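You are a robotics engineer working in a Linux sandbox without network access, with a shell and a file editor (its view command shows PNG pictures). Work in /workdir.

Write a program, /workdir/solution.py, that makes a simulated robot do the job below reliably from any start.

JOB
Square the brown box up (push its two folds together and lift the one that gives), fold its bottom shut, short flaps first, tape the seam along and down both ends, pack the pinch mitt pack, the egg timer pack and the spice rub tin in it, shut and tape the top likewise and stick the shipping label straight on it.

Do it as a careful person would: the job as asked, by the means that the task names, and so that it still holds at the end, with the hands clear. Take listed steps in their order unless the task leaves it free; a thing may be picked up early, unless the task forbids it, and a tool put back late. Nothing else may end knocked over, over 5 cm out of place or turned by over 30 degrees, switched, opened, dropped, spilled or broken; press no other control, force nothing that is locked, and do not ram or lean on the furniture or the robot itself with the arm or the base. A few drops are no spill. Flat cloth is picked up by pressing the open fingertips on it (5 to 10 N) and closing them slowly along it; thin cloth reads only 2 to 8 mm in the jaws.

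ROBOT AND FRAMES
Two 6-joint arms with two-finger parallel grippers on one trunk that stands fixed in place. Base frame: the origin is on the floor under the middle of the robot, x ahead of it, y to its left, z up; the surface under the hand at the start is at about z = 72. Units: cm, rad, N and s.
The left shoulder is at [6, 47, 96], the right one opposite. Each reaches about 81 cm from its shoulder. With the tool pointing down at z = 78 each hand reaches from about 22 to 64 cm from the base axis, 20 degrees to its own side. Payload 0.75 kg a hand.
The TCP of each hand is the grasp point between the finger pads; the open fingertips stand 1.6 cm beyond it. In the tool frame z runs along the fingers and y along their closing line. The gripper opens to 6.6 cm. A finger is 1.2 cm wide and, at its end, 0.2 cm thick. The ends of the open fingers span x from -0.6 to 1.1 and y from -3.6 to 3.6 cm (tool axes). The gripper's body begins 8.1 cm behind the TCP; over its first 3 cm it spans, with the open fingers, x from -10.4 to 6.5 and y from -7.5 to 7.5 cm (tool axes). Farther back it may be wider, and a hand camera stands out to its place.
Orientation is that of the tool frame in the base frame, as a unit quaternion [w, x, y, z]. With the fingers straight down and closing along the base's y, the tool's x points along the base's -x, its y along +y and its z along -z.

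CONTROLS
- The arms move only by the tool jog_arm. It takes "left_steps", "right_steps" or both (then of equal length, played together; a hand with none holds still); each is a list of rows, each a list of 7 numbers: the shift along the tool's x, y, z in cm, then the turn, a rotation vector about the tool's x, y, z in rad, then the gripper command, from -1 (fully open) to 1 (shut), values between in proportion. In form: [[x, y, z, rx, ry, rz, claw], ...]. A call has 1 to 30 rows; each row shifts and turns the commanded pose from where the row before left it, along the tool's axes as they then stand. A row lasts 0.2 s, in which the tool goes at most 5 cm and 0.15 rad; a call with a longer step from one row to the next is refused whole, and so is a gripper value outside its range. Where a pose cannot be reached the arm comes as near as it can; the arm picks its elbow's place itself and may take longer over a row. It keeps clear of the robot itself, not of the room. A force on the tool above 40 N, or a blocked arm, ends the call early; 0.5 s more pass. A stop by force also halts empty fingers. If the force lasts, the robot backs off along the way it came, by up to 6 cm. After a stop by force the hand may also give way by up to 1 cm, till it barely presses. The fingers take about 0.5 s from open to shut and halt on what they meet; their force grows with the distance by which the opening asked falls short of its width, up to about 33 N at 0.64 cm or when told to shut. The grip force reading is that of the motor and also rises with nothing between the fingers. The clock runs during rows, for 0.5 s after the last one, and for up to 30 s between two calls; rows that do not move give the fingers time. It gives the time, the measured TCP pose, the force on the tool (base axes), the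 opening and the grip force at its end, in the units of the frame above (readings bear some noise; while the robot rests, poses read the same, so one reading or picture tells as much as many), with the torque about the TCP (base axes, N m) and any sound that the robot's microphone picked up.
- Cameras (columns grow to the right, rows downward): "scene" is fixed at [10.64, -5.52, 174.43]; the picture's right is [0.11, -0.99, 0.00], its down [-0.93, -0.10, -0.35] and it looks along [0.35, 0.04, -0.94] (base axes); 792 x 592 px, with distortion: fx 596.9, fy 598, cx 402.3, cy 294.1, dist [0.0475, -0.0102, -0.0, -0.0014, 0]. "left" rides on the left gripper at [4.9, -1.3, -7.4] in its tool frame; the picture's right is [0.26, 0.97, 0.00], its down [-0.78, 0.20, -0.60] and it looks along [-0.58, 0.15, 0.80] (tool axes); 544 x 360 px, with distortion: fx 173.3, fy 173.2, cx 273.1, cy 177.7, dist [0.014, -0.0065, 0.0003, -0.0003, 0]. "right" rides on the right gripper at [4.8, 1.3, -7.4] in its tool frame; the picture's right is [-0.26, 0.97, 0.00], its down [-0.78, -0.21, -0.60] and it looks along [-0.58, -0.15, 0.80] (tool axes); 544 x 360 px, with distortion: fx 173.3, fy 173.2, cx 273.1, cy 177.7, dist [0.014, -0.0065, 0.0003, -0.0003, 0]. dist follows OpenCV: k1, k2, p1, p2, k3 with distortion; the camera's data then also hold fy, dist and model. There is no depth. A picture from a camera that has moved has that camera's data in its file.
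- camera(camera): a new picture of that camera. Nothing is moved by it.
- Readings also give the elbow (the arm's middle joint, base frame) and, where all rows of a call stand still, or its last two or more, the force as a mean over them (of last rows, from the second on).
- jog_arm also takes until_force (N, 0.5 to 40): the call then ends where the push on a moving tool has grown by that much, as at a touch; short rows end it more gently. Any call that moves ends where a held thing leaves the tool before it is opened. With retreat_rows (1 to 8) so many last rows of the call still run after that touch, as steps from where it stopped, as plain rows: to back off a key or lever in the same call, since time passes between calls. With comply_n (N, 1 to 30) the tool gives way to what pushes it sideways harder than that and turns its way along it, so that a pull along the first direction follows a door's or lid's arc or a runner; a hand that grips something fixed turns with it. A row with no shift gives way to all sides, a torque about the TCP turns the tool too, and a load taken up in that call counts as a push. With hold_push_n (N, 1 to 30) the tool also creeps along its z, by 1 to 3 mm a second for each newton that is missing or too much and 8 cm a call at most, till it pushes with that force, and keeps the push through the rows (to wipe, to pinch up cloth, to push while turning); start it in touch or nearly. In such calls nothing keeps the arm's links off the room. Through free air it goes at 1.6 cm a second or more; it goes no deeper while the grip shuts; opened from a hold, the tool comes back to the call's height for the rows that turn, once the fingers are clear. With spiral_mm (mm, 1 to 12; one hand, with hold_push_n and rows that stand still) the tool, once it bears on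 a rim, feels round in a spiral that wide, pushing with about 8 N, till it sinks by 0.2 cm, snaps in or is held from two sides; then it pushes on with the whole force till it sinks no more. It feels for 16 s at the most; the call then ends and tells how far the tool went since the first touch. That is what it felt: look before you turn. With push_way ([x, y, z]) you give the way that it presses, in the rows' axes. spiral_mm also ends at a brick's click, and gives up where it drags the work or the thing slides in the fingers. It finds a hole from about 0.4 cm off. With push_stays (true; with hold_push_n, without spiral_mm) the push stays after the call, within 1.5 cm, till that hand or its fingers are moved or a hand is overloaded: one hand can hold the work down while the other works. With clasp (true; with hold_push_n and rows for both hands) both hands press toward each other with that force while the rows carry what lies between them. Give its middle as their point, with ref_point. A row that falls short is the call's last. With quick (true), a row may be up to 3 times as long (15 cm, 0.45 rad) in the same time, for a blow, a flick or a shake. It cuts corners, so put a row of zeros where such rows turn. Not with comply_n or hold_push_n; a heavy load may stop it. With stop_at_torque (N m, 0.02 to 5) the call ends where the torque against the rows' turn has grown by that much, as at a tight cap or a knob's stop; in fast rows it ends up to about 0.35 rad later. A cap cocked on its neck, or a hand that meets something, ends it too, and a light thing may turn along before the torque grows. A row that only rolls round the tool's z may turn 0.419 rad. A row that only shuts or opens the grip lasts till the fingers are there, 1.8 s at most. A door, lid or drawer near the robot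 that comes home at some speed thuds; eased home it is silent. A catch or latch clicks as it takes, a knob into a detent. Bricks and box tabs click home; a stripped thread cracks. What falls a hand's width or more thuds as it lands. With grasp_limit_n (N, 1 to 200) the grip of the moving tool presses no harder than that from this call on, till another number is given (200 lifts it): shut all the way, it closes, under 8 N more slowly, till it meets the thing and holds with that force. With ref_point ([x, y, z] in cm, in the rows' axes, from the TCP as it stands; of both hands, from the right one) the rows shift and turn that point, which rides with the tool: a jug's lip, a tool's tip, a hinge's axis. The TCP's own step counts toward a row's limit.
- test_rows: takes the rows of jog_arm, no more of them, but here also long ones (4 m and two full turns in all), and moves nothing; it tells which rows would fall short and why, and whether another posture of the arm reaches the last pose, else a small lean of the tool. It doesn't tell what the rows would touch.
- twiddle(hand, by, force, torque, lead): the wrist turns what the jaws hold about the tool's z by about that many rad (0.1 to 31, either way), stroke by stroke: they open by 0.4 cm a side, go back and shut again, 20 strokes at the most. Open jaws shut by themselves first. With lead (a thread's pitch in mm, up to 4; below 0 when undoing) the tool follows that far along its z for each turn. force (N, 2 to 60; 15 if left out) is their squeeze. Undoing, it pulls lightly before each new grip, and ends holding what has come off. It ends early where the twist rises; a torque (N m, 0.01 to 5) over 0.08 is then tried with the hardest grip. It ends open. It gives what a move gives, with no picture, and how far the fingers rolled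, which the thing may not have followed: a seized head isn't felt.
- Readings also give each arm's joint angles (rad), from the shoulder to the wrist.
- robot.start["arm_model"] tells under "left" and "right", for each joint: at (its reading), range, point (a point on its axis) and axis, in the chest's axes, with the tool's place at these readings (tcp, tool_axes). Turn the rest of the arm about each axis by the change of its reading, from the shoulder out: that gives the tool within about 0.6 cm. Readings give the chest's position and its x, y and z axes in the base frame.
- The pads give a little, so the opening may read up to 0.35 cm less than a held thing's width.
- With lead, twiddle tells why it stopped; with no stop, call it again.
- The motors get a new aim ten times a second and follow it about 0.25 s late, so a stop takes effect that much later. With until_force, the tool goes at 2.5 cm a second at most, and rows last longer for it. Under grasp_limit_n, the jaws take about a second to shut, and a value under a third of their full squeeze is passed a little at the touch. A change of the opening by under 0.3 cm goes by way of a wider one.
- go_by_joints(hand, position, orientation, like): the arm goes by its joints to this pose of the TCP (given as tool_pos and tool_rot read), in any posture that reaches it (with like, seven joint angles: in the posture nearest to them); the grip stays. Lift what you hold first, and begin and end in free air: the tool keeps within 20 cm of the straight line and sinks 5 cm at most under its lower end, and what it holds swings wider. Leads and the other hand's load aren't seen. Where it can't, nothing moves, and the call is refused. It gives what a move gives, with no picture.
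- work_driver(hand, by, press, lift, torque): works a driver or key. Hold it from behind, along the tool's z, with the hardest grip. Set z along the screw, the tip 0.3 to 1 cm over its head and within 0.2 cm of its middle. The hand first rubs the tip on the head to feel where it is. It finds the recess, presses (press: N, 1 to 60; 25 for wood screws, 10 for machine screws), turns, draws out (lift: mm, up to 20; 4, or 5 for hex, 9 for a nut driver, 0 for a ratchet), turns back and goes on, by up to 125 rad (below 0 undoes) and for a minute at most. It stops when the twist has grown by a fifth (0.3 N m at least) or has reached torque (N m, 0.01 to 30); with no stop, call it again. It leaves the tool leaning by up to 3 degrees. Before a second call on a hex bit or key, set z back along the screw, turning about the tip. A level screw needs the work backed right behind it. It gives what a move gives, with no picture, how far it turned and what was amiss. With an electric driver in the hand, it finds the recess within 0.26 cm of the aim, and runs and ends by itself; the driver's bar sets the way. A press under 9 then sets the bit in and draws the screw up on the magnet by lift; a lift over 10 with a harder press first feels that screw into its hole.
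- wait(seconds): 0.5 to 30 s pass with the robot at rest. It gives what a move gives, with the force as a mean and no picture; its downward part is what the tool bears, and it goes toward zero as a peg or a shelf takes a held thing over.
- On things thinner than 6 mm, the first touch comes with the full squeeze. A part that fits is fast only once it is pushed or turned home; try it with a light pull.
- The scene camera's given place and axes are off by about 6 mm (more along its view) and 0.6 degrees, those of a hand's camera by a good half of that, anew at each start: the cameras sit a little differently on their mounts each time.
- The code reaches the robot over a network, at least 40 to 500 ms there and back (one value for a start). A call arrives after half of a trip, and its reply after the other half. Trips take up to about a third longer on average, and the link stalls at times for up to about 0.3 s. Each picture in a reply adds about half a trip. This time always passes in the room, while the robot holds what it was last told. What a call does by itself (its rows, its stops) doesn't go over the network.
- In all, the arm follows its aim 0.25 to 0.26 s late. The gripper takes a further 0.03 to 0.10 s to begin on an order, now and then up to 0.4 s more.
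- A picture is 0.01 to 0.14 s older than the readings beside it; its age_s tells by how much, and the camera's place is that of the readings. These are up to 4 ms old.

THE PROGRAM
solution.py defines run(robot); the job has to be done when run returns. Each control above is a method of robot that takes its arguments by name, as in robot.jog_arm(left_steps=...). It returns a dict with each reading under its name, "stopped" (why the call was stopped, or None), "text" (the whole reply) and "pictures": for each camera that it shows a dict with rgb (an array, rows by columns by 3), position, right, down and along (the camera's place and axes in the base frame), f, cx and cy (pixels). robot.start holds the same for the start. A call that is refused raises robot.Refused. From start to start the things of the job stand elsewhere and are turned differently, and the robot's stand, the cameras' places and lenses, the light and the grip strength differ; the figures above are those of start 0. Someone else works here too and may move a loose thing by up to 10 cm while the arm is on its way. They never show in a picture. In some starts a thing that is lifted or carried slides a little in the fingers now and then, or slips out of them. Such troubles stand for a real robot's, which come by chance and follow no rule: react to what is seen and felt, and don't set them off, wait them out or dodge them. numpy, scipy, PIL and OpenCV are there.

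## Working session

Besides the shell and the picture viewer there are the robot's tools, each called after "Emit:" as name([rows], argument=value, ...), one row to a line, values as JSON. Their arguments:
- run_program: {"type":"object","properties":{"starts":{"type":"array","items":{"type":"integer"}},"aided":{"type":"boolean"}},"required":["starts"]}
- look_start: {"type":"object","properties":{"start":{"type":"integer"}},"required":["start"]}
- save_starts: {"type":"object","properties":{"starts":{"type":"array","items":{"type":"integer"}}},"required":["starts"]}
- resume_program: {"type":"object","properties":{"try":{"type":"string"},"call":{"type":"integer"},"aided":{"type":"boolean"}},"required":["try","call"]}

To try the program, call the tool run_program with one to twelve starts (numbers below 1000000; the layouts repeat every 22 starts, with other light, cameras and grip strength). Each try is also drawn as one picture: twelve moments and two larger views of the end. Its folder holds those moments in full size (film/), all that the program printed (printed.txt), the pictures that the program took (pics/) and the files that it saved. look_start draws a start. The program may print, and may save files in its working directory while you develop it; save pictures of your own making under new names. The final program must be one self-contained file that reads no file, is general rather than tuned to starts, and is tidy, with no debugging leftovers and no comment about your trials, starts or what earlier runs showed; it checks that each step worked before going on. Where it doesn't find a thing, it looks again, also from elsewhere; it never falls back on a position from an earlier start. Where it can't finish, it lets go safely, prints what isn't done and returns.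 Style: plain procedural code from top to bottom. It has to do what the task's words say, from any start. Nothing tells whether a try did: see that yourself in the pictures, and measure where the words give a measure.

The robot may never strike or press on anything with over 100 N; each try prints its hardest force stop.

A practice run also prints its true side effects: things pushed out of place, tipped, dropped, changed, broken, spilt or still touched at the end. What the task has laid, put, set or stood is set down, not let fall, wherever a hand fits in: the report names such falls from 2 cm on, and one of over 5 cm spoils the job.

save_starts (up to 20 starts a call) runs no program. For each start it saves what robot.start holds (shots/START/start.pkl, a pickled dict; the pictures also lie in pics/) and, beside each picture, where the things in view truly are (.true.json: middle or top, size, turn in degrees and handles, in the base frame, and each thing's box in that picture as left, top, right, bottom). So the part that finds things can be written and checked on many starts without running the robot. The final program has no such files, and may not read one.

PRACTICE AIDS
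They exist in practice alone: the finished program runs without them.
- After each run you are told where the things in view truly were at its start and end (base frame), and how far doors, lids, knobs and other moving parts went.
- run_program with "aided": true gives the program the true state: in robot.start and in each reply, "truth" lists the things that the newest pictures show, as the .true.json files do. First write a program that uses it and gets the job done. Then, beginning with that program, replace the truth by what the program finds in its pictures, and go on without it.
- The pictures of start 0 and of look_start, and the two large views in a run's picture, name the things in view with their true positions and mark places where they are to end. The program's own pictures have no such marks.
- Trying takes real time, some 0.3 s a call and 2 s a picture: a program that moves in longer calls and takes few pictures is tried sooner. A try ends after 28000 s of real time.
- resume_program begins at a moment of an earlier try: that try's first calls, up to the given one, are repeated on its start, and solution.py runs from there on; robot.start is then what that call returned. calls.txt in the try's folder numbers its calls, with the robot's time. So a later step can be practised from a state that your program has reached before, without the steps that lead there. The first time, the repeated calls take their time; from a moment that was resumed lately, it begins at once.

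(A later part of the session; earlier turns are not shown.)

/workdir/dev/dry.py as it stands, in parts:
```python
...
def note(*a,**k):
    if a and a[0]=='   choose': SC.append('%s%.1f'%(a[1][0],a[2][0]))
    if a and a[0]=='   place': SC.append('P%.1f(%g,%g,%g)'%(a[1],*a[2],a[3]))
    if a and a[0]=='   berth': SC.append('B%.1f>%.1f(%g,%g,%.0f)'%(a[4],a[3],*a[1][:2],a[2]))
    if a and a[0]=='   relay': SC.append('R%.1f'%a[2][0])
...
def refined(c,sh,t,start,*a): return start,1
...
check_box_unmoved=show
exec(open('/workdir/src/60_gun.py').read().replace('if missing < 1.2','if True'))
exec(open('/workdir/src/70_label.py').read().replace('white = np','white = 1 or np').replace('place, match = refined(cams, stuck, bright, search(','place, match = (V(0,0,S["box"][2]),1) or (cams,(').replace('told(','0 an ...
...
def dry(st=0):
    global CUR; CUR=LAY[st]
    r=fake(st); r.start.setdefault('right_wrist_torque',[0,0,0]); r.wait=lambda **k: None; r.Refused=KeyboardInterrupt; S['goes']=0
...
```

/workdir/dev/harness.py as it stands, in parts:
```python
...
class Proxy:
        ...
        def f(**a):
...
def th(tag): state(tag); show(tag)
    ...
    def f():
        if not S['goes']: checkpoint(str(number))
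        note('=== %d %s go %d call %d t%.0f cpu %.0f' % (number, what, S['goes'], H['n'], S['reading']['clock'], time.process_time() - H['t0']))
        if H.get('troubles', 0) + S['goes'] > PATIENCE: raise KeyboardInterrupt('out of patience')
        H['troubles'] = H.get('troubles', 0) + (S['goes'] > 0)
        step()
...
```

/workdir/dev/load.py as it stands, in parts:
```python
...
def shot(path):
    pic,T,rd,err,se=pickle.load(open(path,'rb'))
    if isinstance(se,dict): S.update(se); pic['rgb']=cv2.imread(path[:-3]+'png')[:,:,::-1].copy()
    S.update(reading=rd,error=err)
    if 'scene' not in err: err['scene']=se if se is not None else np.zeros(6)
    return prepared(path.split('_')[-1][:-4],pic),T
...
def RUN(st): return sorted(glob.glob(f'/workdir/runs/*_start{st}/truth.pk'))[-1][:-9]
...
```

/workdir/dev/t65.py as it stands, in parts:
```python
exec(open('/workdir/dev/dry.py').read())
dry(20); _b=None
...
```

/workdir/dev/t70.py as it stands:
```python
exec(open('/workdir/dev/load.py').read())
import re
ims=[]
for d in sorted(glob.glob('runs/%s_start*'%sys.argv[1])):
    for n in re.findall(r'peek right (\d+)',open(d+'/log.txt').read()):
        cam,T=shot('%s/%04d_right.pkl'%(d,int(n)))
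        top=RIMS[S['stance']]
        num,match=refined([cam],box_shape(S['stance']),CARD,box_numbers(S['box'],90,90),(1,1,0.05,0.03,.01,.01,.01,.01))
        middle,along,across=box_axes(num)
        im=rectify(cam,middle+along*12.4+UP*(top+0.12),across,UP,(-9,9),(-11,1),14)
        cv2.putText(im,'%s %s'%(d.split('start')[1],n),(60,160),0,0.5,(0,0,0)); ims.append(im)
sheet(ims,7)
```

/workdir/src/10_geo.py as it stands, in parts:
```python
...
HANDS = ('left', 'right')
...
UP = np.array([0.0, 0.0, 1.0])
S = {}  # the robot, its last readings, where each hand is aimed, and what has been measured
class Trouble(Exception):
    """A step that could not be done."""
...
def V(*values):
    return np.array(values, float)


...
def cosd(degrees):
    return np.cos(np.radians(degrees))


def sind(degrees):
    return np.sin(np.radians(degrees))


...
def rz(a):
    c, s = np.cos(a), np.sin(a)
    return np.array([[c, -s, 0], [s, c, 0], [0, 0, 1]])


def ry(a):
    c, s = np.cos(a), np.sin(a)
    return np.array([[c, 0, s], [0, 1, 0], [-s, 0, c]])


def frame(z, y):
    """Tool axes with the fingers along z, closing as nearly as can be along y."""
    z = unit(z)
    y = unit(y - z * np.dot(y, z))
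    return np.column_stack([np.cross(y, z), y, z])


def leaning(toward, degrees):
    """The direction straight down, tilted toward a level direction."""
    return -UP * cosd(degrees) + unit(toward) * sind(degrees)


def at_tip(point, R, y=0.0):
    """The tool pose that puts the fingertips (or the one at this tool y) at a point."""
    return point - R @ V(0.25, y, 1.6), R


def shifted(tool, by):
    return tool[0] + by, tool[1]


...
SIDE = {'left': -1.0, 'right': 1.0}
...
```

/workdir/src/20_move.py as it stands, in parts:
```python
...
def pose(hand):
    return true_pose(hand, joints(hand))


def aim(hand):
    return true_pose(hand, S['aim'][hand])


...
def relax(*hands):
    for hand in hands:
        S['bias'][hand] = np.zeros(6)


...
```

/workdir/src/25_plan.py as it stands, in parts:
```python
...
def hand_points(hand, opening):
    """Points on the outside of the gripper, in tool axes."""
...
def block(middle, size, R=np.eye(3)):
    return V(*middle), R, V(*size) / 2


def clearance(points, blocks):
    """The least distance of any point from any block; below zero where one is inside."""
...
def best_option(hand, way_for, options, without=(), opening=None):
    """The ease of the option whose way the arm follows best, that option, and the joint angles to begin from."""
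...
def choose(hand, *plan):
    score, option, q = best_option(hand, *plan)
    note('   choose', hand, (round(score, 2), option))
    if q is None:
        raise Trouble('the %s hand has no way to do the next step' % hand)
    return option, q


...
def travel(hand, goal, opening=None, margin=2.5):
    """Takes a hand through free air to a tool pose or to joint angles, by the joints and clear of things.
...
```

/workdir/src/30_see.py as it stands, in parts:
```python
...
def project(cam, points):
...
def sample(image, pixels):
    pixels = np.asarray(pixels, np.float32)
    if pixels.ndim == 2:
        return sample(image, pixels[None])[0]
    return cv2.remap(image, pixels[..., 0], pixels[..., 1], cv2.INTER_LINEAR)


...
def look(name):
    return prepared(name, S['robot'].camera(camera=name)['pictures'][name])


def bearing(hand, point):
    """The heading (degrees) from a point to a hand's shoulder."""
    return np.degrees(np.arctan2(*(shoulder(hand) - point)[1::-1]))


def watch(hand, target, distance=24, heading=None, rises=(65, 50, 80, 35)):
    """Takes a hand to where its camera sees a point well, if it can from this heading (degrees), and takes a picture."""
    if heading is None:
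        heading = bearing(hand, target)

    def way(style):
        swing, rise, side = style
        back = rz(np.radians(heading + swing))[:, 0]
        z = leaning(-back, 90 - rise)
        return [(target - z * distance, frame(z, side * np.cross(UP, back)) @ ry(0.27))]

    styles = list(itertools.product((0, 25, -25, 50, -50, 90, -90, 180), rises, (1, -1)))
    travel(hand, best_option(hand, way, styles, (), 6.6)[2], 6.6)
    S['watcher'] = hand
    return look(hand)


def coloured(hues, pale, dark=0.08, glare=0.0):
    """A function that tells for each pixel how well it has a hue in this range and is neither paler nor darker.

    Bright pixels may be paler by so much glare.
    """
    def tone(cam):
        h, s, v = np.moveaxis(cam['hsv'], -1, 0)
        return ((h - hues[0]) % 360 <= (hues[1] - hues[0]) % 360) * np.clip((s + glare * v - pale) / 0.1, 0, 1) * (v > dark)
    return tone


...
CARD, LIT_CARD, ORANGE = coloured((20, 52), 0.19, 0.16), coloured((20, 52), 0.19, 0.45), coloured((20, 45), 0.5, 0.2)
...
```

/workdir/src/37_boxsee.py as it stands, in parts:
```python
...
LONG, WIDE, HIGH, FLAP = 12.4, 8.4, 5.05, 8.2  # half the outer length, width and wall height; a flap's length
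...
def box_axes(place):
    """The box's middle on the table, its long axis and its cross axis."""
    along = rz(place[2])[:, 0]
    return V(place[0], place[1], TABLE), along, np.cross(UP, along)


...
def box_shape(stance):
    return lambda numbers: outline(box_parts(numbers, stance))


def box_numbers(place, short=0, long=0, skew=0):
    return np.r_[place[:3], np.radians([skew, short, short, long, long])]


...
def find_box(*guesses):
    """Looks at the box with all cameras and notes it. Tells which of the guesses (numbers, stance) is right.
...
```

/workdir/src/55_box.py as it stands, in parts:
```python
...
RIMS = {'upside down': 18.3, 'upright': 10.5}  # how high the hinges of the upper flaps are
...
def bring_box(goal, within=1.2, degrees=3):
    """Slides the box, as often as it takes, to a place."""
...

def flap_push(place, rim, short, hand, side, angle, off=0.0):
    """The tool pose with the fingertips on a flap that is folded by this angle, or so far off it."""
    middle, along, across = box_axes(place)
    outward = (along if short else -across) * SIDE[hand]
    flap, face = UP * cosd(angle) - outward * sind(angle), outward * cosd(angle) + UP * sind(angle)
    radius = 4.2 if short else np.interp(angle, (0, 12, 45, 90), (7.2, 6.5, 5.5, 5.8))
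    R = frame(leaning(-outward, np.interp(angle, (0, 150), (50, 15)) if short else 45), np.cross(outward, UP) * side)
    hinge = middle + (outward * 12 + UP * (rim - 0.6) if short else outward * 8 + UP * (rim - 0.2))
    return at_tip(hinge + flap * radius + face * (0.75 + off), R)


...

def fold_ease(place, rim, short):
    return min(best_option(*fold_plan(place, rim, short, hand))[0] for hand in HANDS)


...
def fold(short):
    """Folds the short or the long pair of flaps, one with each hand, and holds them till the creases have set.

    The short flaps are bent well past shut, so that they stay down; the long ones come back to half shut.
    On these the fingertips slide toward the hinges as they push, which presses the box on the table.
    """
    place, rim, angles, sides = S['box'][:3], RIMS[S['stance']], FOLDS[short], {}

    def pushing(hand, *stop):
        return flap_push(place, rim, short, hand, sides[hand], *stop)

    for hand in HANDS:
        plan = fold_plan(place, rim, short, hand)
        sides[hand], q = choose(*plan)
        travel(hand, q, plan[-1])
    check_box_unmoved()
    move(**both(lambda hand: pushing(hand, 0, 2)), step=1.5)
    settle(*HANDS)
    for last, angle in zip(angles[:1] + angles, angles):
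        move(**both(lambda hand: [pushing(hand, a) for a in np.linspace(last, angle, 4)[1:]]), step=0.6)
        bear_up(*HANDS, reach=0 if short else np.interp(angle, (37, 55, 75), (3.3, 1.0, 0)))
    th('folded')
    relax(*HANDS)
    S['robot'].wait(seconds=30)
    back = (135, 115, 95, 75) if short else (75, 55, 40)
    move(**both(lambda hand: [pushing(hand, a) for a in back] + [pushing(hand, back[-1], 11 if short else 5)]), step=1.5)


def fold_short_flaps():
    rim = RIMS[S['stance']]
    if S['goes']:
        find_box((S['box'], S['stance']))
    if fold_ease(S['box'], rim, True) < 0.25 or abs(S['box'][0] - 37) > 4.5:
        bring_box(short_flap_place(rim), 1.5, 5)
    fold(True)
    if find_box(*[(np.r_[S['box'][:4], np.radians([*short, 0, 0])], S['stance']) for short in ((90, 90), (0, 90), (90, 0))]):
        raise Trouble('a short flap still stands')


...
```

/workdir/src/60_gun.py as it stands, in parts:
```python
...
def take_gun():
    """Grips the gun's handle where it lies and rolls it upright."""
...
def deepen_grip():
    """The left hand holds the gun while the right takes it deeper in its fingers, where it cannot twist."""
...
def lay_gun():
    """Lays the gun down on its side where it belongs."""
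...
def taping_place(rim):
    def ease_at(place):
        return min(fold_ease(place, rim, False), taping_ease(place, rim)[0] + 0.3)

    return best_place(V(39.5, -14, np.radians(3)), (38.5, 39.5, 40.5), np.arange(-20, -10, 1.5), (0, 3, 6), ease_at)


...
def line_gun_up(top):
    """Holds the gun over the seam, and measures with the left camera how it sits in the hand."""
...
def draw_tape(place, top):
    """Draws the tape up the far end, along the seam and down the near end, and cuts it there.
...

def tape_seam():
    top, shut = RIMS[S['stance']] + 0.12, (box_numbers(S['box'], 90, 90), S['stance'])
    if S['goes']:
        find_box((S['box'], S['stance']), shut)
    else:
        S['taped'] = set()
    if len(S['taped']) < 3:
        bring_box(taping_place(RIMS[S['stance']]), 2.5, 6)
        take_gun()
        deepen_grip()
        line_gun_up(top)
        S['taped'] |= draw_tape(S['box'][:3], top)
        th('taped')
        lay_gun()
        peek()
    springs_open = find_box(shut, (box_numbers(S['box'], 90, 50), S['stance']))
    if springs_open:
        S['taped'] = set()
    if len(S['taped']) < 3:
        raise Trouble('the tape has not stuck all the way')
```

```bash
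cd /workdir
dev/L 085 61 3 5 170 | grep -v "choose\|unmoved" | head -40; dev/L 085 48 13 13 170 | grep -v "choose\|unmoved"; grep -h "# folded" -A2 runs/085_start*/log.txt | grep -A2 "l[bt]f:1[0-9][0-9]" | sed -E 's/ (bbf|btf|fbf|ftf|rw|bw):-?[0-9]+//g' | grep -v "^--" | cut -c1-130 | head -70
```

```text
=== 3 stand the box upside down go 0 call 137 t280 cpu 17
 place 0.99 [38 -15] -88.0
# pinched [148] t302 lw:92 | ([41.7, -15.0, 75.5], -94.0, 17)
pinched [148] l tip [29.09 33.49 102.11] lag [-0.19 0.02 -0.03] [0 0 0] F [3 -2 -0] gap 6.56
pinched [148] r tip [35.27 -15.31 94.92] lag [-0.05 -0.03 0.21] [-0 -0 0] F [-1 0 -2] gap 0.42
# tip 60 [150] t307 lw:90 | ([23.2, -15.1, 85.2], -88.0, 60)
tip 60 [150] l tip [29.08 33.5 102.12] lag [-0.2 0.03 -0.02] [0 0 0] F [2 -2 -0] gap 6.56
tip 60 [150] r tip [31.62 -15.37 103.52] lag [-0.1 -0.14 0.01] [-0 0 0] F [-5 -8 -7] gap 0.26
# tip 90 [152] t313 lw:91 | ([29.9, -15.1, 85.5], -87.0, 91)
tip 90 [152] l tip [29.08 33.52 102.14] lag [-0.2 0.05 -0 ] [0 0 0] F [3 -1 0] gap 6.56
tip 90 [152] r tip [46.28 -14.87 96.85] lag [0.07 -0.16 0.35] [0 -0 0] F [-14 -9 -2] gap 0.27
 saw [160] box [38.26 -14.65 -86.99] [-1 1 -0 3 1] ERR [0.31 -0.15 -0.51] [0.81 0.28] lw:90
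=== 4 fold the short bottom flaps go 0 call 160 t334 cpu 19
# folded [177] t366 lw:89 | ([30.2, -14.5, 85.1], -87.0, 90)
folded [177] l tip [38.59 -6.07 89.05] lag [0.78 -0.86 2.83] [-3 -2 0] F [3 -4 16] gap 2.0
folded [177] r tip [38.59 -23.64 86.36] lag [-0.17 0.53 0.15] [0 -0 0] F [2 2 5] gap 2.0
 saw [185] box [38.5 -14.64 -87.45] [2 86 83 3 1] ERR [0.25 -0.19 -0.51] [0.74 0.71 0.69] lw:88
=== 5 fold the long bottom flaps go 0 call 185 t418 cpu 22
 place 0.98 [39.5 -14 ] 3.0
slid [193] r tip [39.86 -22.14 95.37] lag [0.18 0.06 0.07] [0 0 -0] F [-11 -7 -2] gap 0.27
 saw [201] box [40.37 -13.69 2.26] [3 81 75 2 -1] ERR [0.22 -0.09 -0.09] [0.76 0.21] lw:88
 call 214 ['stopped in row 3 (left hand): the force on the tool passed its limit at 40 N (the readings are from after the stop); the commanded pose is now the measured on
TROUBLE 214 Trouble a move was stopped: stopped in row 3 (left hand): the force on the tool passed its limit at 40 N (the readings are from after the stop); the commanded
=== 5 fold the long bottom flaps go 1 call 220 t494 cpu 24
 saw [226] box [41.37 -12.98 2.15] [2 76 69 2 0] ERR [0.17 -0.13 0.03] [0.76] lw:88
 place 0.98 [39.5 -14 ] 3.0
 call 241 ['stopped in row 3 (left hand): the force on the tool passed its limit at 40 N (the readings are from after the stop); the commanded pose is now the measured on
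TROUBLE 241 Trouble a move was stopped: stopped in row 3 (left hand): the force on the tool passed its limit at 40 N (the readings are from after the stop); the commanded
=== 5 fold the long bottom flaps go 2 call 247 t553 cpu 26
 saw [253] box [42.28 -12.28 2.15] [2 73 64 2 0] ERR [0.18 -0.13 0.03] [0.76] lw:88
 place 0.98 [39.5 -14 ] 3.0
slid [261] r tip [39.71 -22.1 95.34] lag [0.02 0.1 0.04] [-0 -0 -0] F [13 10 1] gap 0.24
 saw [269] box [39.61 -13.67 3.02] [3 70 60 2 -1] ERR [0.16 -0.07 0.2 ] [0.79 0.81] lw:88
 call 284 ['stopped in row 3 (left hand): the force on the tool passed its limit at 40 N (the readings are from after the stop); the commanded pose is now the measured on
TROUBLE 284 Trouble a move was stopped: stopped in row 3 (left hand): the force on the tool passed its limit at 40 N (the readings are from after the stop); the commanded
END call 290 t643 cpu 29
=== 13 fold the short top flaps go 0 call 481 t1030 cpu 38
 place 0.98 [38 -15] -88.0
slid [488] r tip [29.7 -15.12 87.51] lag [-0.09 -0.08 0.01] [-0 0 1] F [-6 -10 0] gap 0.21
 saw [496] box [37.55 -15.1 -85.84] [-2 5 4 -2 4] ERR [-0.35 -0.55 -0.08] [0.72 0.2 ] lw:88
 call 511 ['stopped in row 4 (right hand): the force on the tool passed its limit at 44 N (the readings are from after the stop); the commanded pose is now the measured o
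TROUBLE 511 Trouble a move was stopped: stopped in row 4 (right hand): the force on the tool passed its limit at 44 N (the readings are from after the stop); the commande
=== 13 fold the short top flaps go 1 call 517 t1107 cpu 40
 saw [523] box [37.93 -15.48 -87.96] [-2 5 5 -2 5] ERR [-0.37 -0.68 -0.31] [0.68] lw:88
# folded [540] t1155 lw:88 | ([30.1, -15.5, 77.2], 92.0, 90)
folded [540] l tip [37.3 -6.61 78.87] lag [-0.28 -0.64 0.46] [-1 0 -0] F [4 -8 6] gap 1.97
folded [540] r tip [38.21 -24.38 78.64] lag [-0.07 0.62 0.23] [0 -0 1] F [2 4 6] gap 2.02
 saw [548] box [38.21 -15.36 -87.94] [-3 86 87 -1 1] ERR [-0.09 -0.56 -0.28] [0.74 0.7 0.69] lw:88
# folded [200] t452 lbf:142 ltf:0 lw:89 rbf:144 rtf:0 | ([29.8, -14.2, 85.1], -88.0, 90)
folded [200] l tip [37.33 -5.17 86.95] lag [-0.2  -0.54  0.74] [-1. -0. -0.] F [ 4. -8.  6.] gap 1.96
folded [200] r tip [ 38.18 -23.04  86.51] lag [-0.01  0.62  0.3 ] [ 1. -0.  0.] F [0. 3. 5.] gap 1.97
# folded [556] t1270 ltf:141 lw:88 rbf:90 rtf:138 | ([30.4, -14.9, 77.2], 94.0, 90)
folded [556] l tip [37.82 -5.42 79.23] lag [-0.01 -0.65  0.81] [-1. -0.  1.] F [ 2. -5.  6.] gap 1.98
folded [556] r tip [ 39.06 -23.02  78.8 ] lag [-0.06  0.74  0.38] [ 1. -0.  1.] F [0. 2. 6.] gap 1.99
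# folded [154] t314 lbf:146 ltf:0 lw:90 rbf:144 rtf:0 | ([30.2, -12.2, 85.1], -88.0, 90)
folded [154] l tip [37.32 -3.09 86.76] lag [-0.11 -0.45  0.54] [-1. -0. -0.] F [ 1. -2.  5.] gap 1.96
folded [154] r tip [ 38.29 -21.04  86.43] lag [-0.05  0.62  0.21] [ 1. -0.  0.] F [1. 4. 6.] gap 2.0
# folded [540] t1155 ltf:147 lw:88 rbf:90 rtf:141 | ([30.1, -15.5, 77.2], 92.0, 90)
folded [540] l tip [37.3  -6.61 78.87] lag [-0.28 -0.64  0.46] [-1.  0. -0.] F [ 4. -8.  6.] gap 1.97
folded [540] r tip [ 38.21 -24.38  78.64] lag [-0.07  0.62  0.23] [ 0. -0.  1.] F [2. 4. 6.] gap 2.02
# folded [159] t315 lbf:153 ltf:0 lw:92 rbf:144 rtf:0 | ([30.0, -11.3, 85.1], -88.0, 90)
folded [159] l tip [37.22 -1.46 86.34] lag [-0.36 -0.3   0.13] [-0.  0.  0.] F [-4.  4.  2.] gap 2.05
folded [159] r tip [ 38.57 -19.74  86.54] lag [-0.1   0.46  0.33] [ 1. -0.  0.] F [-0.  3.  3.] gap 1.98
# folded [569] t1175 lbf:91 ltf:139 lw:88 rbf:90 rtf:147 | ([30.5, -15.5, 77.2], 93.0, 90)
folded [569] l tip [37.42 -5.72 79.02] lag [-0.04 -0.45  0.6 ] [-1. -0.  0.] F [ 5. -8.  6.] gap 2.01
folded [569] r tip [ 38.81 -23.39  78.84] lag [0.04 0.88 0.43] [ 1. -1.  0.] F [2. 2. 5.] gap 2.0
# folded [138] t282 lbf:149 ltf:0 lw:89 rbf:149 rtf:0 | ([30.5, -11.6, 85.1], -87.0, 90)
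folded [138] l tip [37.49 -1.91 86.46] lag [-0.21 -0.35  0.24] [-1. -0. -0.] F [-0. -2.  4.] gap 1.99
folded [138] r tip [ 38.43 -19.97  86.45] lag [-0.29  0.63  0.24] [ 0. -0.  0.] F [-0.  3.  5.] gap 1.99
# folded [496] t1045 ltf:142 lw:88 rtf:147 | ([30.5, -15.7, 77.2], 93.0, 90)
folded [496] l tip [37.32 -5.85 78.87] lag [-0.35 -0.49  0.46] [-1.  0. -0.] F [ 3. -6.  5.] gap 1.96
folded [496] r tip [ 38.86 -23.57  79.05] lag [-0.01  0.79  0.64] [ 1. -1.  0.] F [0. 3. 6.] gap 2.01
# folded [159] t302 lbf:136 ltf:0 lw:89 rbf:145 rtf:0 | ([31.0, -14.3, 85.1], -88.0, 90)
folded [159] l tip [37.53 -5.39 87.45] lag [ 0.05 -0.68  1.24] [-2. -1.  0.] F [  6. -10.   5.] gap 1.96
folded [159] r tip [ 38.48 -23.19  86.44] lag [-0.05  0.54  0.23] [ 0. -0.  0.] F [-1.  1.  4.] gap 2.03
# folded [520] t1077 lbf:90 ltf:140 lw:89 rbf:90 rtf:144 | ([30.8, -15.0, 77.2], 92.0, 90)
folded [520] l tip [37.32 -5.7  78.96] lag [ 0.15 -0.62  0.54] [-1. -1.  0.] F [-1. -0.  5.] gap 2.06
folded [520] r tip [ 37.99 -23.44  78.8 ] lag [-0.11  0.66  0.38] [ 1. -0.  0.] F [0. 2. 5.] gap 1.99
# folded [135] t271 lbf:145 lw:89 rbf:146 rtf:-0 | ([30.3, -10.0, 85.1], -88.0, 90)
folded [135] l tip [37.34 -0.73 86.7 ] lag [-0.45 -0.58  0.48] [-1. -0. -0.] F [ 0. -3.  5.] gap 2.0
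folded [135] r tip [ 38.13 -18.59  86.52] lag [-0.38  0.59  0.31] [ 1. -0.  1.] F [2. 4. 6.] gap 2.07
# folded [527] t1093 lbf:90 ltf:148 lw:88 rbf:90 rtf:141 | ([30.3, -14.7, 77.2], 93.0, 90)
folded [527] l tip [37.3  -5.17 79.09] lag [-0.18 -0.61  0.68] [-1. -1.  0.] F [ 0. -4.  5.] gap 2.0
folded [527] r tip [ 38.42 -22.99  78.67] lag [-0.17  0.6   0.25] [ 0. -1.  1.] F [-0.  3.  5.] gap 2.06
# folded [178] t356 lbf:145 ltf:0 lw:89 rbf:151 rtf:0 | ([30.6, -14.3, 85.1], -87.0, 90)
folded [178] l tip [37.39 -5.24 86.47] lag [-0.39 -0.48  0.26] [-1. -0. -0.] F [  8. -12.   3.] gap 2.07
folded [178] r tip [ 38.64 -23.33  86.31] lag [-0.08  0.47  0.1 ] [ 0. -0.  0.] F [1. 4. 7.] gap 2.01
# folded [538] t1133 lbf:90 ltf:145 lw:88 rbf:90 rtf:139 | ([30.8, -15.1, 77.2], 92.0, 90)
folded [538] l tip [37.54 -5.78 79.14] lag [-0.05 -0.73  0.72] [-1. -0.  0.] F [ 3. -5.  6.] gap 2.03
folded [538] r tip [ 38.42 -23.4   78.59] lag [-0.18  0.67  0.18] [ 0. -0.  1.] F [-3.  1.  4.] gap 2.07
# folded [177] t366 lbf:110 ltf:0 lw:89 rbf:149 rtf:0 | ([30.2, -14.5, 85.1], -87.0, 90)
folded [177] l tip [38.59 -6.07 89.05] lag [ 0.78 -0.86  2.83] [-3. -2.  0.] F [ 3. -4. 16.] gap 2.0
folded [177] r tip [ 38.59 -23.64  86.36] lag [-0.17  0.53  0.15] [ 0. -0.  0.] F [2. 2. 5.] gap 2.0
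# folded [137] t282 lbf:148 ltf:0 lw:89 rbf:149 rtf:0 | ([30.8, -14.2, 85.1], -86.0, 90)
folded [137] l tip [37.59 -5.06 86.41] lag [-0.29 -0.34  0.2 ] [-1. -0. -0.] F [  5. -10.   5.] gap 1.96
folded [137] r tip [ 38.95 -23.16  86.47] lag [0.04 0.6  0.25] [ 0. -0.  0.] F [2. 3. 6.] gap 2.04
# folded [493] t1059 lbf:90 ltf:148 lw:88 rbf:90 rtf:147 | ([30.5, -14.9, 77.2], 94.0, 90)
folded [493] l tip [37.27 -5.18 78.87] lag [-0.15 -0.31  0.45] [-1. -0.  0.] F [ 4. -7.  6.] gap 1.94
folded [493] r tip [ 38.67 -23.33  78.63] lag [-0.13  0.56  0.21] [ 0. -1.  1.] F [2. 3. 6.] gap 2.0
# folded [238] t450 lbf:150 ltf:-0 lw:90 rbf:141 rtf:-0 | ([27.3, -21.7, 85.1], -82.0, 90)
folded [238] l tip [ 33.13 -10.85  87.11] lag [-0.28 -0.36  0.9 ] [-1. -0. -0.] F [ 13. -28.   3.] gap 1.98
folded [238] r tip [ 36.52 -28.76  86.57] lag [-0.03  0.52  0.36] [ 1. -0. -0.] F [2. 4. 7.] gap 2.01
# folded [562] t1157 lbf:90 ltf:144 lw:88 rbf:90 rtf:145 | ([29.1, -20.4, 77.2], 98.0, 90)
folded [562] l tip [35.   -9.79 79.02] lag [-0.22 -0.47  0.59] [-1.  0.  1.] F [-2.  2.  6.] gap 1.97
folded [562] r tip [ 38.33 -27.71  78.55] lag [0.1  0.44 0.14] [-0. -1.  0.] F [-1.  2.  6.] gap 1.98
# folded [209] t485 lbf:139 ltf:0 lw:89 rbf:149 rtf:0 | ([30.0, -16.3, 85.1], -87.0, 90)
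folded [209] l tip [37.14 -7.42 87.38] lag [-0.3  -0.59  1.16] [-2. -0. -0.] F [ 12. -20.   4.] gap 2.04
folded [209] r tip [ 38.3  -25.46  86.61] lag [0.1  0.39 0.4 ] [ 1. -1.  0.] F [2. 3. 6.] gap 2.0
# folded [568] t1333 lbf:90 ltf:150 lw:88 rbf:90 rtf:145 | ([27.5, -17.8, 77.2], 92.0, 90)
folded [568] l tip [34.91 -8.54 78.97] lag [ 0.35 -0.21  0.55] [-1. -0.  1.] F [ 3. -5.  5.] gap 1.94
folded [568] r tip [ 35.42 -26.8   78.63] lag [-0.05  0.57  0.22] [ 0. -1.  1.] F [1. 3. 6.] gap 1.97
```

```bash
cd /workdir && cat > dev/t72.py <<'E'
exec(open('/workdir/dev/load.py').read())
def dense(hand,op):
    half=op/2
    fing=V(*[(x+(xb-x)*t,half+th*t,1.6-7.1*t) for t in np.linspace(0,1,29) for x,xb in ((-0.35,-2.3),(0.85,3.3)) for th in (0,2.2)])
    fing=np.vstack([fing,fing*V(1,-1,1)])
    rail=V(*[(x,y,z) for x in (-2,0,2) for y in np.linspace(-7.5,7.5,31) for z in (-8.1,-9.5,-11)])
    return fing,np.vstack([rail,hand_points(hand,op)])
def push(hand,side,angle,tw,off,rad,lean1):
    outward=V(1,0,0); across=V(0,1,0)
    flap,face=UP*cosd(angle)-outward*sind(angle),outward*cosd(angle)+UP*sind(angle)
    R=frame(leaning(-outward,np.interp(angle,(0,150),(50,lean1))),np.cross(outward,UP)*side)@rz(np.radians(tw))
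    return at_tip(outward*12-UP*0.6+flap*rad+face*0.75+across*off,R)
flaps=[block((0,s*8.2,4),(23.4,0.4,8.2)) for s in (1,-1)]
for op,tw,off,rad,lean1 in [(2,0,0,4.2,15)]+[(op,tw,off,rad,l) for op in (1.0,) for tw in (20,25,30,40) for off in (-1.2,1.2,-1.8,1.8) for rad,l in ((4.2,15),(5.0,15))]:
    row=[]
    for side in (1,-1):
        fing,body=dense('left',op); c=[]
        for a in range(0,156,5):
            p,R=push('left',side,a,tw,off,rad,lean1); c.append(clearance(body@R.T+p,flaps))
        P=fing@R.T+p; near=P[np.abs(P[:,2]+0.2)<0.25]
        row.append('clear %.1f rim %.2f'%(min(c),near[:,0].max()-11.6))
    if tw==0 or float(row[0].split()[1])>0.6: print(op,tw,off,rad,lean1,row)
E
python3 dev/t72.py; grep -n "def at_tip" -A6 src/10_geo.py;  grep -n "def frame" -A8 src/10_geo.py
```

```text
2 0 0 4.2 15 ['clear 0.5 rim 1.38', 'clear 0.5 rim 0.92']
1.0 30 1.2 4.2 15 ['clear 0.9 rim 2.22', 'clear 1.5 rim 1.76']
1.0 30 1.8 4.2 15 ['clear 0.7 rim 2.22', 'clear 1.2 rim 1.76']
1.0 40 1.8 4.2 15 ['clear 0.8 rim 2.28', 'clear 1.2 rim 1.85']
1.0 40 1.8 5.0 15 ['clear 0.7 rim 2.48', 'clear 1.2 rim 2.18']
75:def at_tip(point, R, y=0.0):
76-    """The tool pose that puts the fingertips (or the one at this tool y) at a point."""
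77-    return point - R @ V(0.25, y, 1.6), R
78-
79-
80-def shifted(tool, by):
81-    return tool[0] + by, tool[1]
63:def frame(z, y):
64-    """Tool axes with the fingers along z, closing as nearly as can be along y."""
65-    z = unit(z)
66-    y = unit(y - z * np.dot(y, z))
67-    return np.column_stack([np.cross(y, z), y, z])
68-
69-
70-def leaning(toward, degrees):
71-    """The direction straight down, tilted toward a level direction."""
```

```bash
cd /workdir && grep -h -A3 "=== 4 \|=== 13 " runs/085_start{53,61,64,48}/log.txt | grep choose | head; grep -h -B3 "# folded" runs/085_start*/log.txt | grep "choose" | awk '{print $2,$4}' | sort | uniq -c; cat >> dev/t72.py <<'E'
print()
def push(hand,side,angle,tw,off,inn,lean1):
    outward=V(1,0,0); across=V(0,1,0)
    flap,face=UP*cosd(angle)-outward*sind(angle),outward*cosd(angle)+UP*sind(angle)
    R=frame(leaning(-outward,np.interp(angle,(0,150),(50,lean1))),np.cross(outward,UP)*side)@rz(np.radians(tw))
    return at_tip(outward*(12-inn*np.interp(angle,(90,155),(0,1)))-UP*0.6+flap*4.2+face*0.75+across*off,R)
for side in (1,-1):
  for tw in (15,20,25,30,35,45):
    for inn,l in ((0,15),(0.5,15),(0.3,11)):
        best=(-9,)
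        fing,body=dense('left',1.0)
        for sg in (1,-1):
          for off in (0.5,0.8,1.1,1.4,1.7):
            c=[]
            for a in range(60,156,5):
                p,R=push('left',side,a,tw*sg,off*sg,inn,l); c.append(clearance(body@R.T+p,flaps))
            P=fing@R.T+p; near=P[np.abs(P[:,2]+0.2)<0.25]
            best=max(best,(round(min(c),2),sg,off,round(near[:,0].max()-11.6,2)))
        print(side,tw,inn,l,best)
E
python3 dev/t72.py | tail -36
```

```text
   choose left (np.float64(0.99), 1)
   choose right (np.float64(0.98), 1)
   choose right (np.float64(1.0), 1)
   choose left (np.float64(0.99), 1)
   choose right (np.float64(0.99), 1)
   choose left (np.float64(0.78), 1)
   choose right (np.float64(0.99), 1)
   choose right (np.float64(1.0), 1)
   choose left (np.float64(0.99), 1)
   choose right (np.float64(0.98), 1)
      1 left -1)
     40 left 1)
     41 right 1)
1 15 0 15 (np.float64(0.04), 1, 1.1, np.float64(1.8))
1 15 0.5 15 (np.float64(0.04), 1, 1.1, np.float64(1.3))
1 15 0.3 11 (np.float64(0.04), 1, 1.1, np.float64(1.06))
1 20 0 15 (np.float64(0.2), 1, 0.5, np.float64(1.9))
1 20 0.5 15 (np.float64(0.02), 1, 1.1, np.float64(1.4))
1 20 0.3 11 (np.float64(0.02), 1, 1.1, np.float64(1.17))
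1 25 0 15 (np.float64(0.76), 1, 0.5, np.float64(2.16))
1 25 0.5 15 (np.float64(0.45), 1, 0.5, np.float64(1.66))
1 25 0.3 11 (np.float64(0.17), 1, 0.5, np.float64(1.25))
1 30 0 15 (np.float64(1.15), 1, 0.8, np.float64(2.22))
1 30 0.5 15 (np.float64(1.05), 1, 0.5, np.float64(1.72))
1 30 0.3 11 (np.float64(0.66), 1, 0.5, np.float64(1.3))
1 35 0 15 (np.float64(0.87), 1, 0.5, np.float64(2.26))
1 35 0.5 15 (np.float64(0.87), 1, 0.5, np.float64(1.76))
1 35 0.3 11 (np.float64(0.75), 1, 0.5, np.float64(1.34))
1 45 0 15 (np.float64(1.06), 1, 1.7, np.float64(2.28))
1 45 0.5 15 (np.float64(1.06), 1, 1.7, np.float64(1.78))
1 45 0.3 11 (np.float64(1.05), 1, 1.7, np.float64(1.35))
-1 15 0 15 (np.float64(0.1), 1, 0.5, np.float64(1.48))
-1 15 0.5 15 (np.float64(0.03), 1, 1.7, np.float64(0.98))
-1 15 0.3 11 (np.float64(0.03), 1, 1.7, np.float64(0.76))
-1 20 0 15 (np.float64(0.66), 1, 0.5, np.float64(1.6))
-1 20 0.5 15 (np.float64(0.4), 1, 0.5, np.float64(1.1))
-1 20 0.3 11 (np.float64(0.02), 1, 0.8, np.float64(0.87))
-1 25 0 15 (np.float64(1.05), 1, 0.8, np.float64(1.69))
-1 25 0.5 15 (np.float64(0.84), 1, 0.8, np.float64(1.19))
-1 25 0.3 11 (np.float64(0.58), 1, 0.5, np.float64(0.96))
-1 30 0 15 (np.float64(1.48), 1, 1.1, np.float64(1.76))
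-1 30 0.5 15 (np.float64(1.24), 1, 1.1, np.float64(1.26))
-1 30 0.3 11 (np.float64(1.03), 1, 0.8, np.float64(1.03))
-1 35 0 15 (np.float64(1.7), 1, 1.4, np.float64(1.82))
-1 35 0.5 15 (np.float64(1.67), 1, 1.1, np.float64(1.32))
-1 35 0.3 11 (np.float64(1.42), 1, 1.1, np.float64(1.08))
-1 45 0 15 (np.float64(1.91), 1, 0.8, np.float64(1.87))
-1 45 0.5 15 (np.float64(1.91), 1, 0.8, np.float64(1.37))
-1 45 0.3 11 (np.float64(1.91), 1, 0.8, np.float64(1.13))
```

```bash
cd /workdir && python3 - <<'E'
p='src/55_box.py'; s=open(p).read()
old=s[s.index("def flap_push("):s.index("def fold_ease(")]
new='''def flap_push(place, rim, short, hand, style, angle, off=0.0):
    """The tool pose with the fingertips on a flap that is folded by this angle, or so far off it."""
    (middle, along, across), (roll, aside) = box_axes(place), style
    outward = (along if short else -across) * SIDE[hand]
    flap, face = UP * cosd(angle) - outward * sind(angle), outward * cosd(angle) + UP * sind(angle)
    if short:
        hinge, radius = outward * np.interp(angle, (90, 155), (12, 11.5)) + UP * (rim - 0.6), 4.2
    else:
        hinge, radius = outward * 8 + UP * (rim - 0.2), np.interp(angle, (0, 12, 45, 90), (7.2, 6.5, 5.5, 5.8))
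    R = frame(leaning(-outward, np.interp(angle, (0, 150), (50, 15)) if short else 45), np.cross(outward, UP))
    return at_tip(middle + hinge + np.cross(UP, outward) * aside + flap * radius + face * (0.75 + off), R @ rz(np.radians(roll)))


FOLDS = {True: (0, 15, 30, 45, 60, 90, 120, 155), False: (0, 6, 12, 18, 24, 30, 37, 45, 55, 65, 77, 91)}


def fold_plan(place, rim, short, hand):
    """The arguments of choose for one hand's part in folding the short or the long flaps.

    On a short flap the hand is rolled and set aside, so that its body goes down between the standing long flaps.
    """
    def way(style):
        pushes = [flap_push(place, rim, short, hand, style, *stop) for stop in [(0, 3), (0, 2)] + [(a,) for a in FOLDS[short]]]
        return [shifted(pushes[0], UP * 4)] + pushes[1:]

    if short:
        return hand, way, ((145, -1.2), (-145, 1.2), (30, 0.5), (-30, -0.5)), ['box'], 1.0
    return hand, way, ((0, 0), (180, 0)), ['box'], 3.0


'''
s=s.replace(old,new)
s=s.replace("angles, sides = S['box'][:3], RIMS[S['stance']], FOLDS[short], {}","angles, styles = S['box'][:3], RIMS[S['stance']], FOLDS[short], {}")
s=s.replace("hand, sides[hand], *stop)","hand, styles[hand], *stop)").replace("sides[hand], q = choose(*plan)","styles[hand], q = choose(*plan)")
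s=s.replace("""    th('folded')
    relax(*HANDS)
""","""    th('folded')
    relax(*HANDS)
    if short and max(pose(hand)[0][2] - aim(hand)[0][2] for hand in HANDS) > 2:
        raise Trouble('a short flap does not go down')
""")
s=s.replace("""        find_box((S['box'], S['stance']))
    bring_box(taping_place""","""        find_box((S['box'], S['stance']))
        if S['box'][6:].max() < np.radians(15):
            fold_short_flaps()
    bring_box(taping_place""")
open(p,'w').write(s)
p='dev/dry.py'; s=open(p).read()
s=s.replace("if a and a[0]=='   choose': SC.append('%s%.1f'%(a[1][0],a[2][0]))","if a and a[0]=='   choose':\n        SC.append('%s%.1f'%(a[1][0],a[2][0]))\n        if 'fold' in [f.name for f in traceback.extract_stack()] and a[2][1] and a[2][1][1]: SC.append('F%d'%a[2][1][0])")
open(p,'w').write(s)
E
dev/dryall
```

```text
0 7s 2:B-0.0>0.8(40,-10,-90) | 4:F-145 F145 F-145 F145
1 8s 3:P1.0(38,-10,-88) | 4:F-145 F145 F-145 F145
2 7s 3:P1.0(38,-13,-88) | 4:F-145 F145 F-145 F145
3 8s 2:B0.7>1.0(42,-10,-78) | 4:F-145 F145 F-145 F145
4 8s 2:B0.6>1.0(36,-9,-90) | 4:F-145 F145 F-145 F145
5 7s 2:B0.4>1.0(38,-8,-90) | 4:F-145 F145 F-145 F145
6 7s 3:P1.0(38,-10,-88) | 4:F-145 F145 F-145 F145
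7 7s 2:B-0.7>0.7(34,-7,-90) r0.5 | 4:F-145 F145 F-145 F145
8 7s 2:B0.8>1.0(42,-10,-96) | 4:F-145 F145 F-145 F145
9 11s 2:B0.7>1.0(38,-17,-90) | 4:F-145 F145 F-145 F145
10 7s 2:B-0.1>0.9(38,-14,-84) | 4:F-145 F145 F-145 F145
11 7s 3:P1.0(38,-10,-88) | 4:F-145 F145 F-145 F145
12 7s 2:B0.2>1.0(44,-8,-84) | 4:F-145 F145 F-145 F145
13 8s 2:B-0.3>1.0(44,-12,-96) | 4:F-145 F145 R0.3 F-145 F145
14 9s 2:B-2.2>1.0(40,-18,-78) | 4:F-145 F145 | 11:R0.4 F-145 F145
15 9s 2:B-0.1>1.0(40,-17,-84) | 4:F-145 F145 R0.4 F-145 F145
16 7s 3:P1.0(38,-15,-88) | 4:F-145 F145 F-145 F145
17 7s 2:B-0.2>0.9(38,-14,-90) | 4:F-145 F145 R0.5 F-145 F145
18 7s 2:r0.0 | 4:F-145 F145 R0.4 F-145 F145
19 7s 3:P1.0(38,-14,-88) | 4:F-145 F145 F-145 F145
20 16s 2:B-0.8>0.6(34,-21,-90) l0.3 B-3.1>0.7(34,-21,-90) l0.5 | 3:P0.7(35,-20,-82) | 4:F-145 F145 r0.5 | 8:P0.7(37,-20,6) l0.4 R0.2 | 11:R0.3 R0.3 | 13:P0.6(35,-20,-82) F-145 F145 r0.5
21 7s 2:B-1.5>0.9(38,-18,-90) | 4:F-145 F145 F-145 F145
```

```bash
cd /workdir && python3 - <<'E'
p='src/30_see.py'; s=open(p).read()
old=s[s.index("def watch("):s.index("def coloured(")]
new='''def watch(hand, target, distance=24, heading=None, rises=(65, 50, 80, 35), swings=(0, 25, -25, 50, -50, 90, -90, 180), tilt=0.27):
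    """Takes a hand to where its camera sees a point well, if it can from this heading (degrees), and takes a picture."""
    if heading is None:
        heading = bearing(hand, target)

    def way(style):
        swing, rise, side = style
        back = rz(np.radians(heading + swing))[:, 0]
        z = leaning(-back, 90 - rise)
        return [(target - z * distance, frame(z, side * np.cross(UP, back)) @ ry(tilt))]

    travel(hand, best_option(hand, way, itertools.product(swings, rises, (1, -1)), (), 6.6)[2], 6.6)
    S['watcher'] = hand
    return look(hand)


'''
s=s.replace(old,new); open(p,'w').write(s)
p='src/60_gun.py'; s=open(p).read()
old=s[s.index("def tape_seam("):]
new='''def tape_contrast(cam, end, top):
    """How well the tape stands out where it does so least, on the far (1) or the near (-1) wall and that half of the seam."""
    place = refined([cam], box_shape(S['stance']), CARD, S['box'], (0.3, 0.3, 0.02, 0.02, 0.01, 0.01, 0.01, 0.01))[0]
    middle, along, across = box_axes(place)
    line = V(*[middle + along * end * LONG + UP * (top - down) for down in np.arange(4.8, 1, -0.3)],
             *[middle + along * end * out + UP * top for out in np.arange(11, -1, -0.3)])
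    pixels = project(cam, line[:, None] + across * V(-4.6, -4, -0.8, 0, 0.8, 4, 4.6)[:, None])
    colour = np.log(sample(cam['soft'], pixels) + 8)
    seen = sample(cam['free'], pixels).min(1) > 0.5
    differs = np.linalg.norm(colour[:, 2:5].mean(1) - colour[:, [0, 1, 5, 6]].mean(1), axis=1)
    note('   tape', H['n'], end, seen.mean().round(2), (place - S['box'])[:3], (100 * differs * seen)[::2].astype(int))
    return differs[seen].min() if seen.mean() > 0.5 else 0


def tape_shows(end, top):
    """Looks from beyond one end of the box whether the tape runs down it and along the seam; if in doubt, once more."""
    middle, along, _ = box_axes(S['box'])
    target, heading = middle + along * end * LONG + UP * (top - 3), np.degrees(S['box'][2]) + 90 - 90 * end
    views = (watch('right', target, distance, heading, (50, 42, 58), -end * V(*swings), 0.7)
             for distance, swings in ((10.5, (25, 35, 45, 55)), (13, (45, 55, 35))))
    return any(tape_contrast(cam, end, top) > 0.1 for cam in views)


def seam_is_taped(top):
    if find_box(*[(box_numbers(S['box'], 90, long), S['stance']) for long in (90, 50)]):
        return False
    return tape_shows(1, top) and tape_shows(-1, top)


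def tape_seam():
    top = RIMS[S['stance']] + 0.12
    if S['goes'] and seam_is_taped(top):
        return
    bring_box(taping_place(RIMS[S['stance']]), 2.5, 6)
    take_gun()
    deepen_grip()
    line_gun_up(top)
    draw_tape(S['box'][:3], top)
    th('taped')
    lay_gun()
    if not seam_is_taped(top):
        raise Trouble('the tape has not stuck all the way')
'''
s=s.replace(old,new); open(p,'w').write(s)
E
cat > dev/t73.py <<'E'
exec(open('/workdir/dev/load.py').read())
import re
H={'n':0}
def note(*a): print(*a)
for d in sorted(glob.glob('runs/%s_start*'%sys.argv[1])):
    for n in re.findall(r'peek right (\d+)',open(d+'/log.txt').read()):
        cam,T=shot('%s/%04d_right.pkl'%(d,int(n))); H['n']=d[-2:]+':'+n
        S['box']=box_numbers(S['box'],90,90)
        tape_contrast(cam,1,RIMS[S['stance']]+0.12)
E
python3 dev/t73.py 085
```

```text
   tape 45:324 1 1.0 [ 0.02 -0.5   0.01] [47 46 48 51 53 57 59 60 51 40 29 21 18 17 16 16 16 18 21 24 29 35 39 41 42 43 44]
   tape 45:679 1 1.0 [-0.01 -0.25  0.  ] [27 27 31 33 36 38 39 16 13 11 10 10 12 16 22 29 32 38 43 46 47 52 53 53 51 51 52]
   tape 48:277 1 0.94 [0.   0.17 0.01] [49 46 45 45 42  0  0 62 54 45 36 27 20 16 17 17 16 16 17 19 22 25 27 33 37 41 43]
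   tape 48:661 1 1.0 [-0.02  0.03 -0.  ] [23 25 26 29 32 35 37 19 13 12 12 10  9 13 21 27 31 38 44 46 47 49 52 52 52 50 50]
   tape 49:285 1 0.91 [-0.04 -0.2   0.03] [48 44 43 46  0  0  0 65 58 49 41 31 24 21 19 19 19 20 22 24 28 33 36 40 43 46 47]
   tape 49:807 1 1.0 [-0.08 -0.12  0.  ] [28 30 31 33 35 39 40 17 11 12 12  9  9 13 20 28 34 39 42 48 50 52 51 50 50 51 51]
   tape 52:258 1 1.0 [-0.06 -0.28  0.01] [56 56 57 61 65 69 73 49 40 29 20 14 16 18 19 20 18 16 16 16 18 21 26 30 33 37 39]
   tape 52:623 1 1.0 [ 0.02 -0.05  0.01] [23 25 28 31 34 38 42 13 19 21 22 18 13  6  7 14 22 26 32 37 39 42 44 47 48 48 48]
   tape 53:288 1 1.0 [ 0.12 -0.25  0.01] [44 43 44 47 48 50 52 22 14 14 16 13 14 15 12 12 16 20 26 30 35 40 45 47 48 45 44]
   tape 53:642 1 1.0 [ 0.16 -0.14  0.01] [27 29 32 33 36 38 39 16 18 20 19 15 12 11 13 18 22 27 35 41 43 47 46 47 49 51 49]
   tape 55:261 1 1.0 [-0.07 -0.48  0.  ] [49 46 45 46 48 50 53 46 38 35 35 35 35 38 40 43 46 49 47 49 53 55 56 55 56 56 56]
   tape 55:649 1 1.0 [-0.04 -0.04  0.  ] [25 26 28 29 32 34 36 31 24 21 20 20 23 29 39 44 45 49 53 55 56 57 56 58 57 52 52]
   tape 59:302 1 0.98 [ 0.06 -0.33  0.01] [48 45 45 47 49 54  0 69 60 48 39 29 24 21 19 19 22 26 27 29 30 35 39 42 44 44 46]
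   tape 59:660 1 1.0 [0.05 0.05 0.  ] [27 28 30 31 32 34 37 19 13 12 13 11  9 10 16 21 24 27 33 41 45 48 47 47 48 50 49]
   tape 63:261 1 1.0 [-0.03 -0.29  0.01] [46 43 43 45 48 52 54 59 49 40 30 21 16 15 16 15 14 14 15 18 21 25 30 37 39 41 41]
   tape 63:616 1 1.0 [ 0.01 -0.06  0.  ] [25 27 29 31 33 35 37 16 15 16 15 13 10  8 13 20 25 31 38 43 45 46 48 48 49 48 47]
   tape 64:362 1 1.0 [ 0.04 -0.01  0.01] [40 37 37 38 42 45 48 52 47 41 34 28 27 29 31 33 37 43 44 46 50 53 54 56 55 54 51]
   tape 64:684 1 1.0 [-0.04 -0.14  0.01] [19 20 20 20 22 25 27 40 33 25 21 21 22 25 27 32 37 41 45 50 50 51 50 50 52 52 50]
   tape 65:339 1 1.0 [-0.2   0.32  0.02] [49 45 45 46 48 52 53 15 15 19 23 23 21 16 10 10 14 17 22 27 32 37 40 42 44 45 44]
   tape 65:695 1 1.0 [ 0.04 -0.09  0.01] [24 11  7  8  9 11 16 69 32  3  4  8 16 36 40 38 39 48 40 26 27  9  5  4  7  7 23]
   tape 65:794 1 1.0 [-0.27 -0.46 -0.02] [27 29 30 34 36 37 38 15 14 14 14 13 10 11 16 21 27 33 39 42 44 44 45 46 48 48 48]
```

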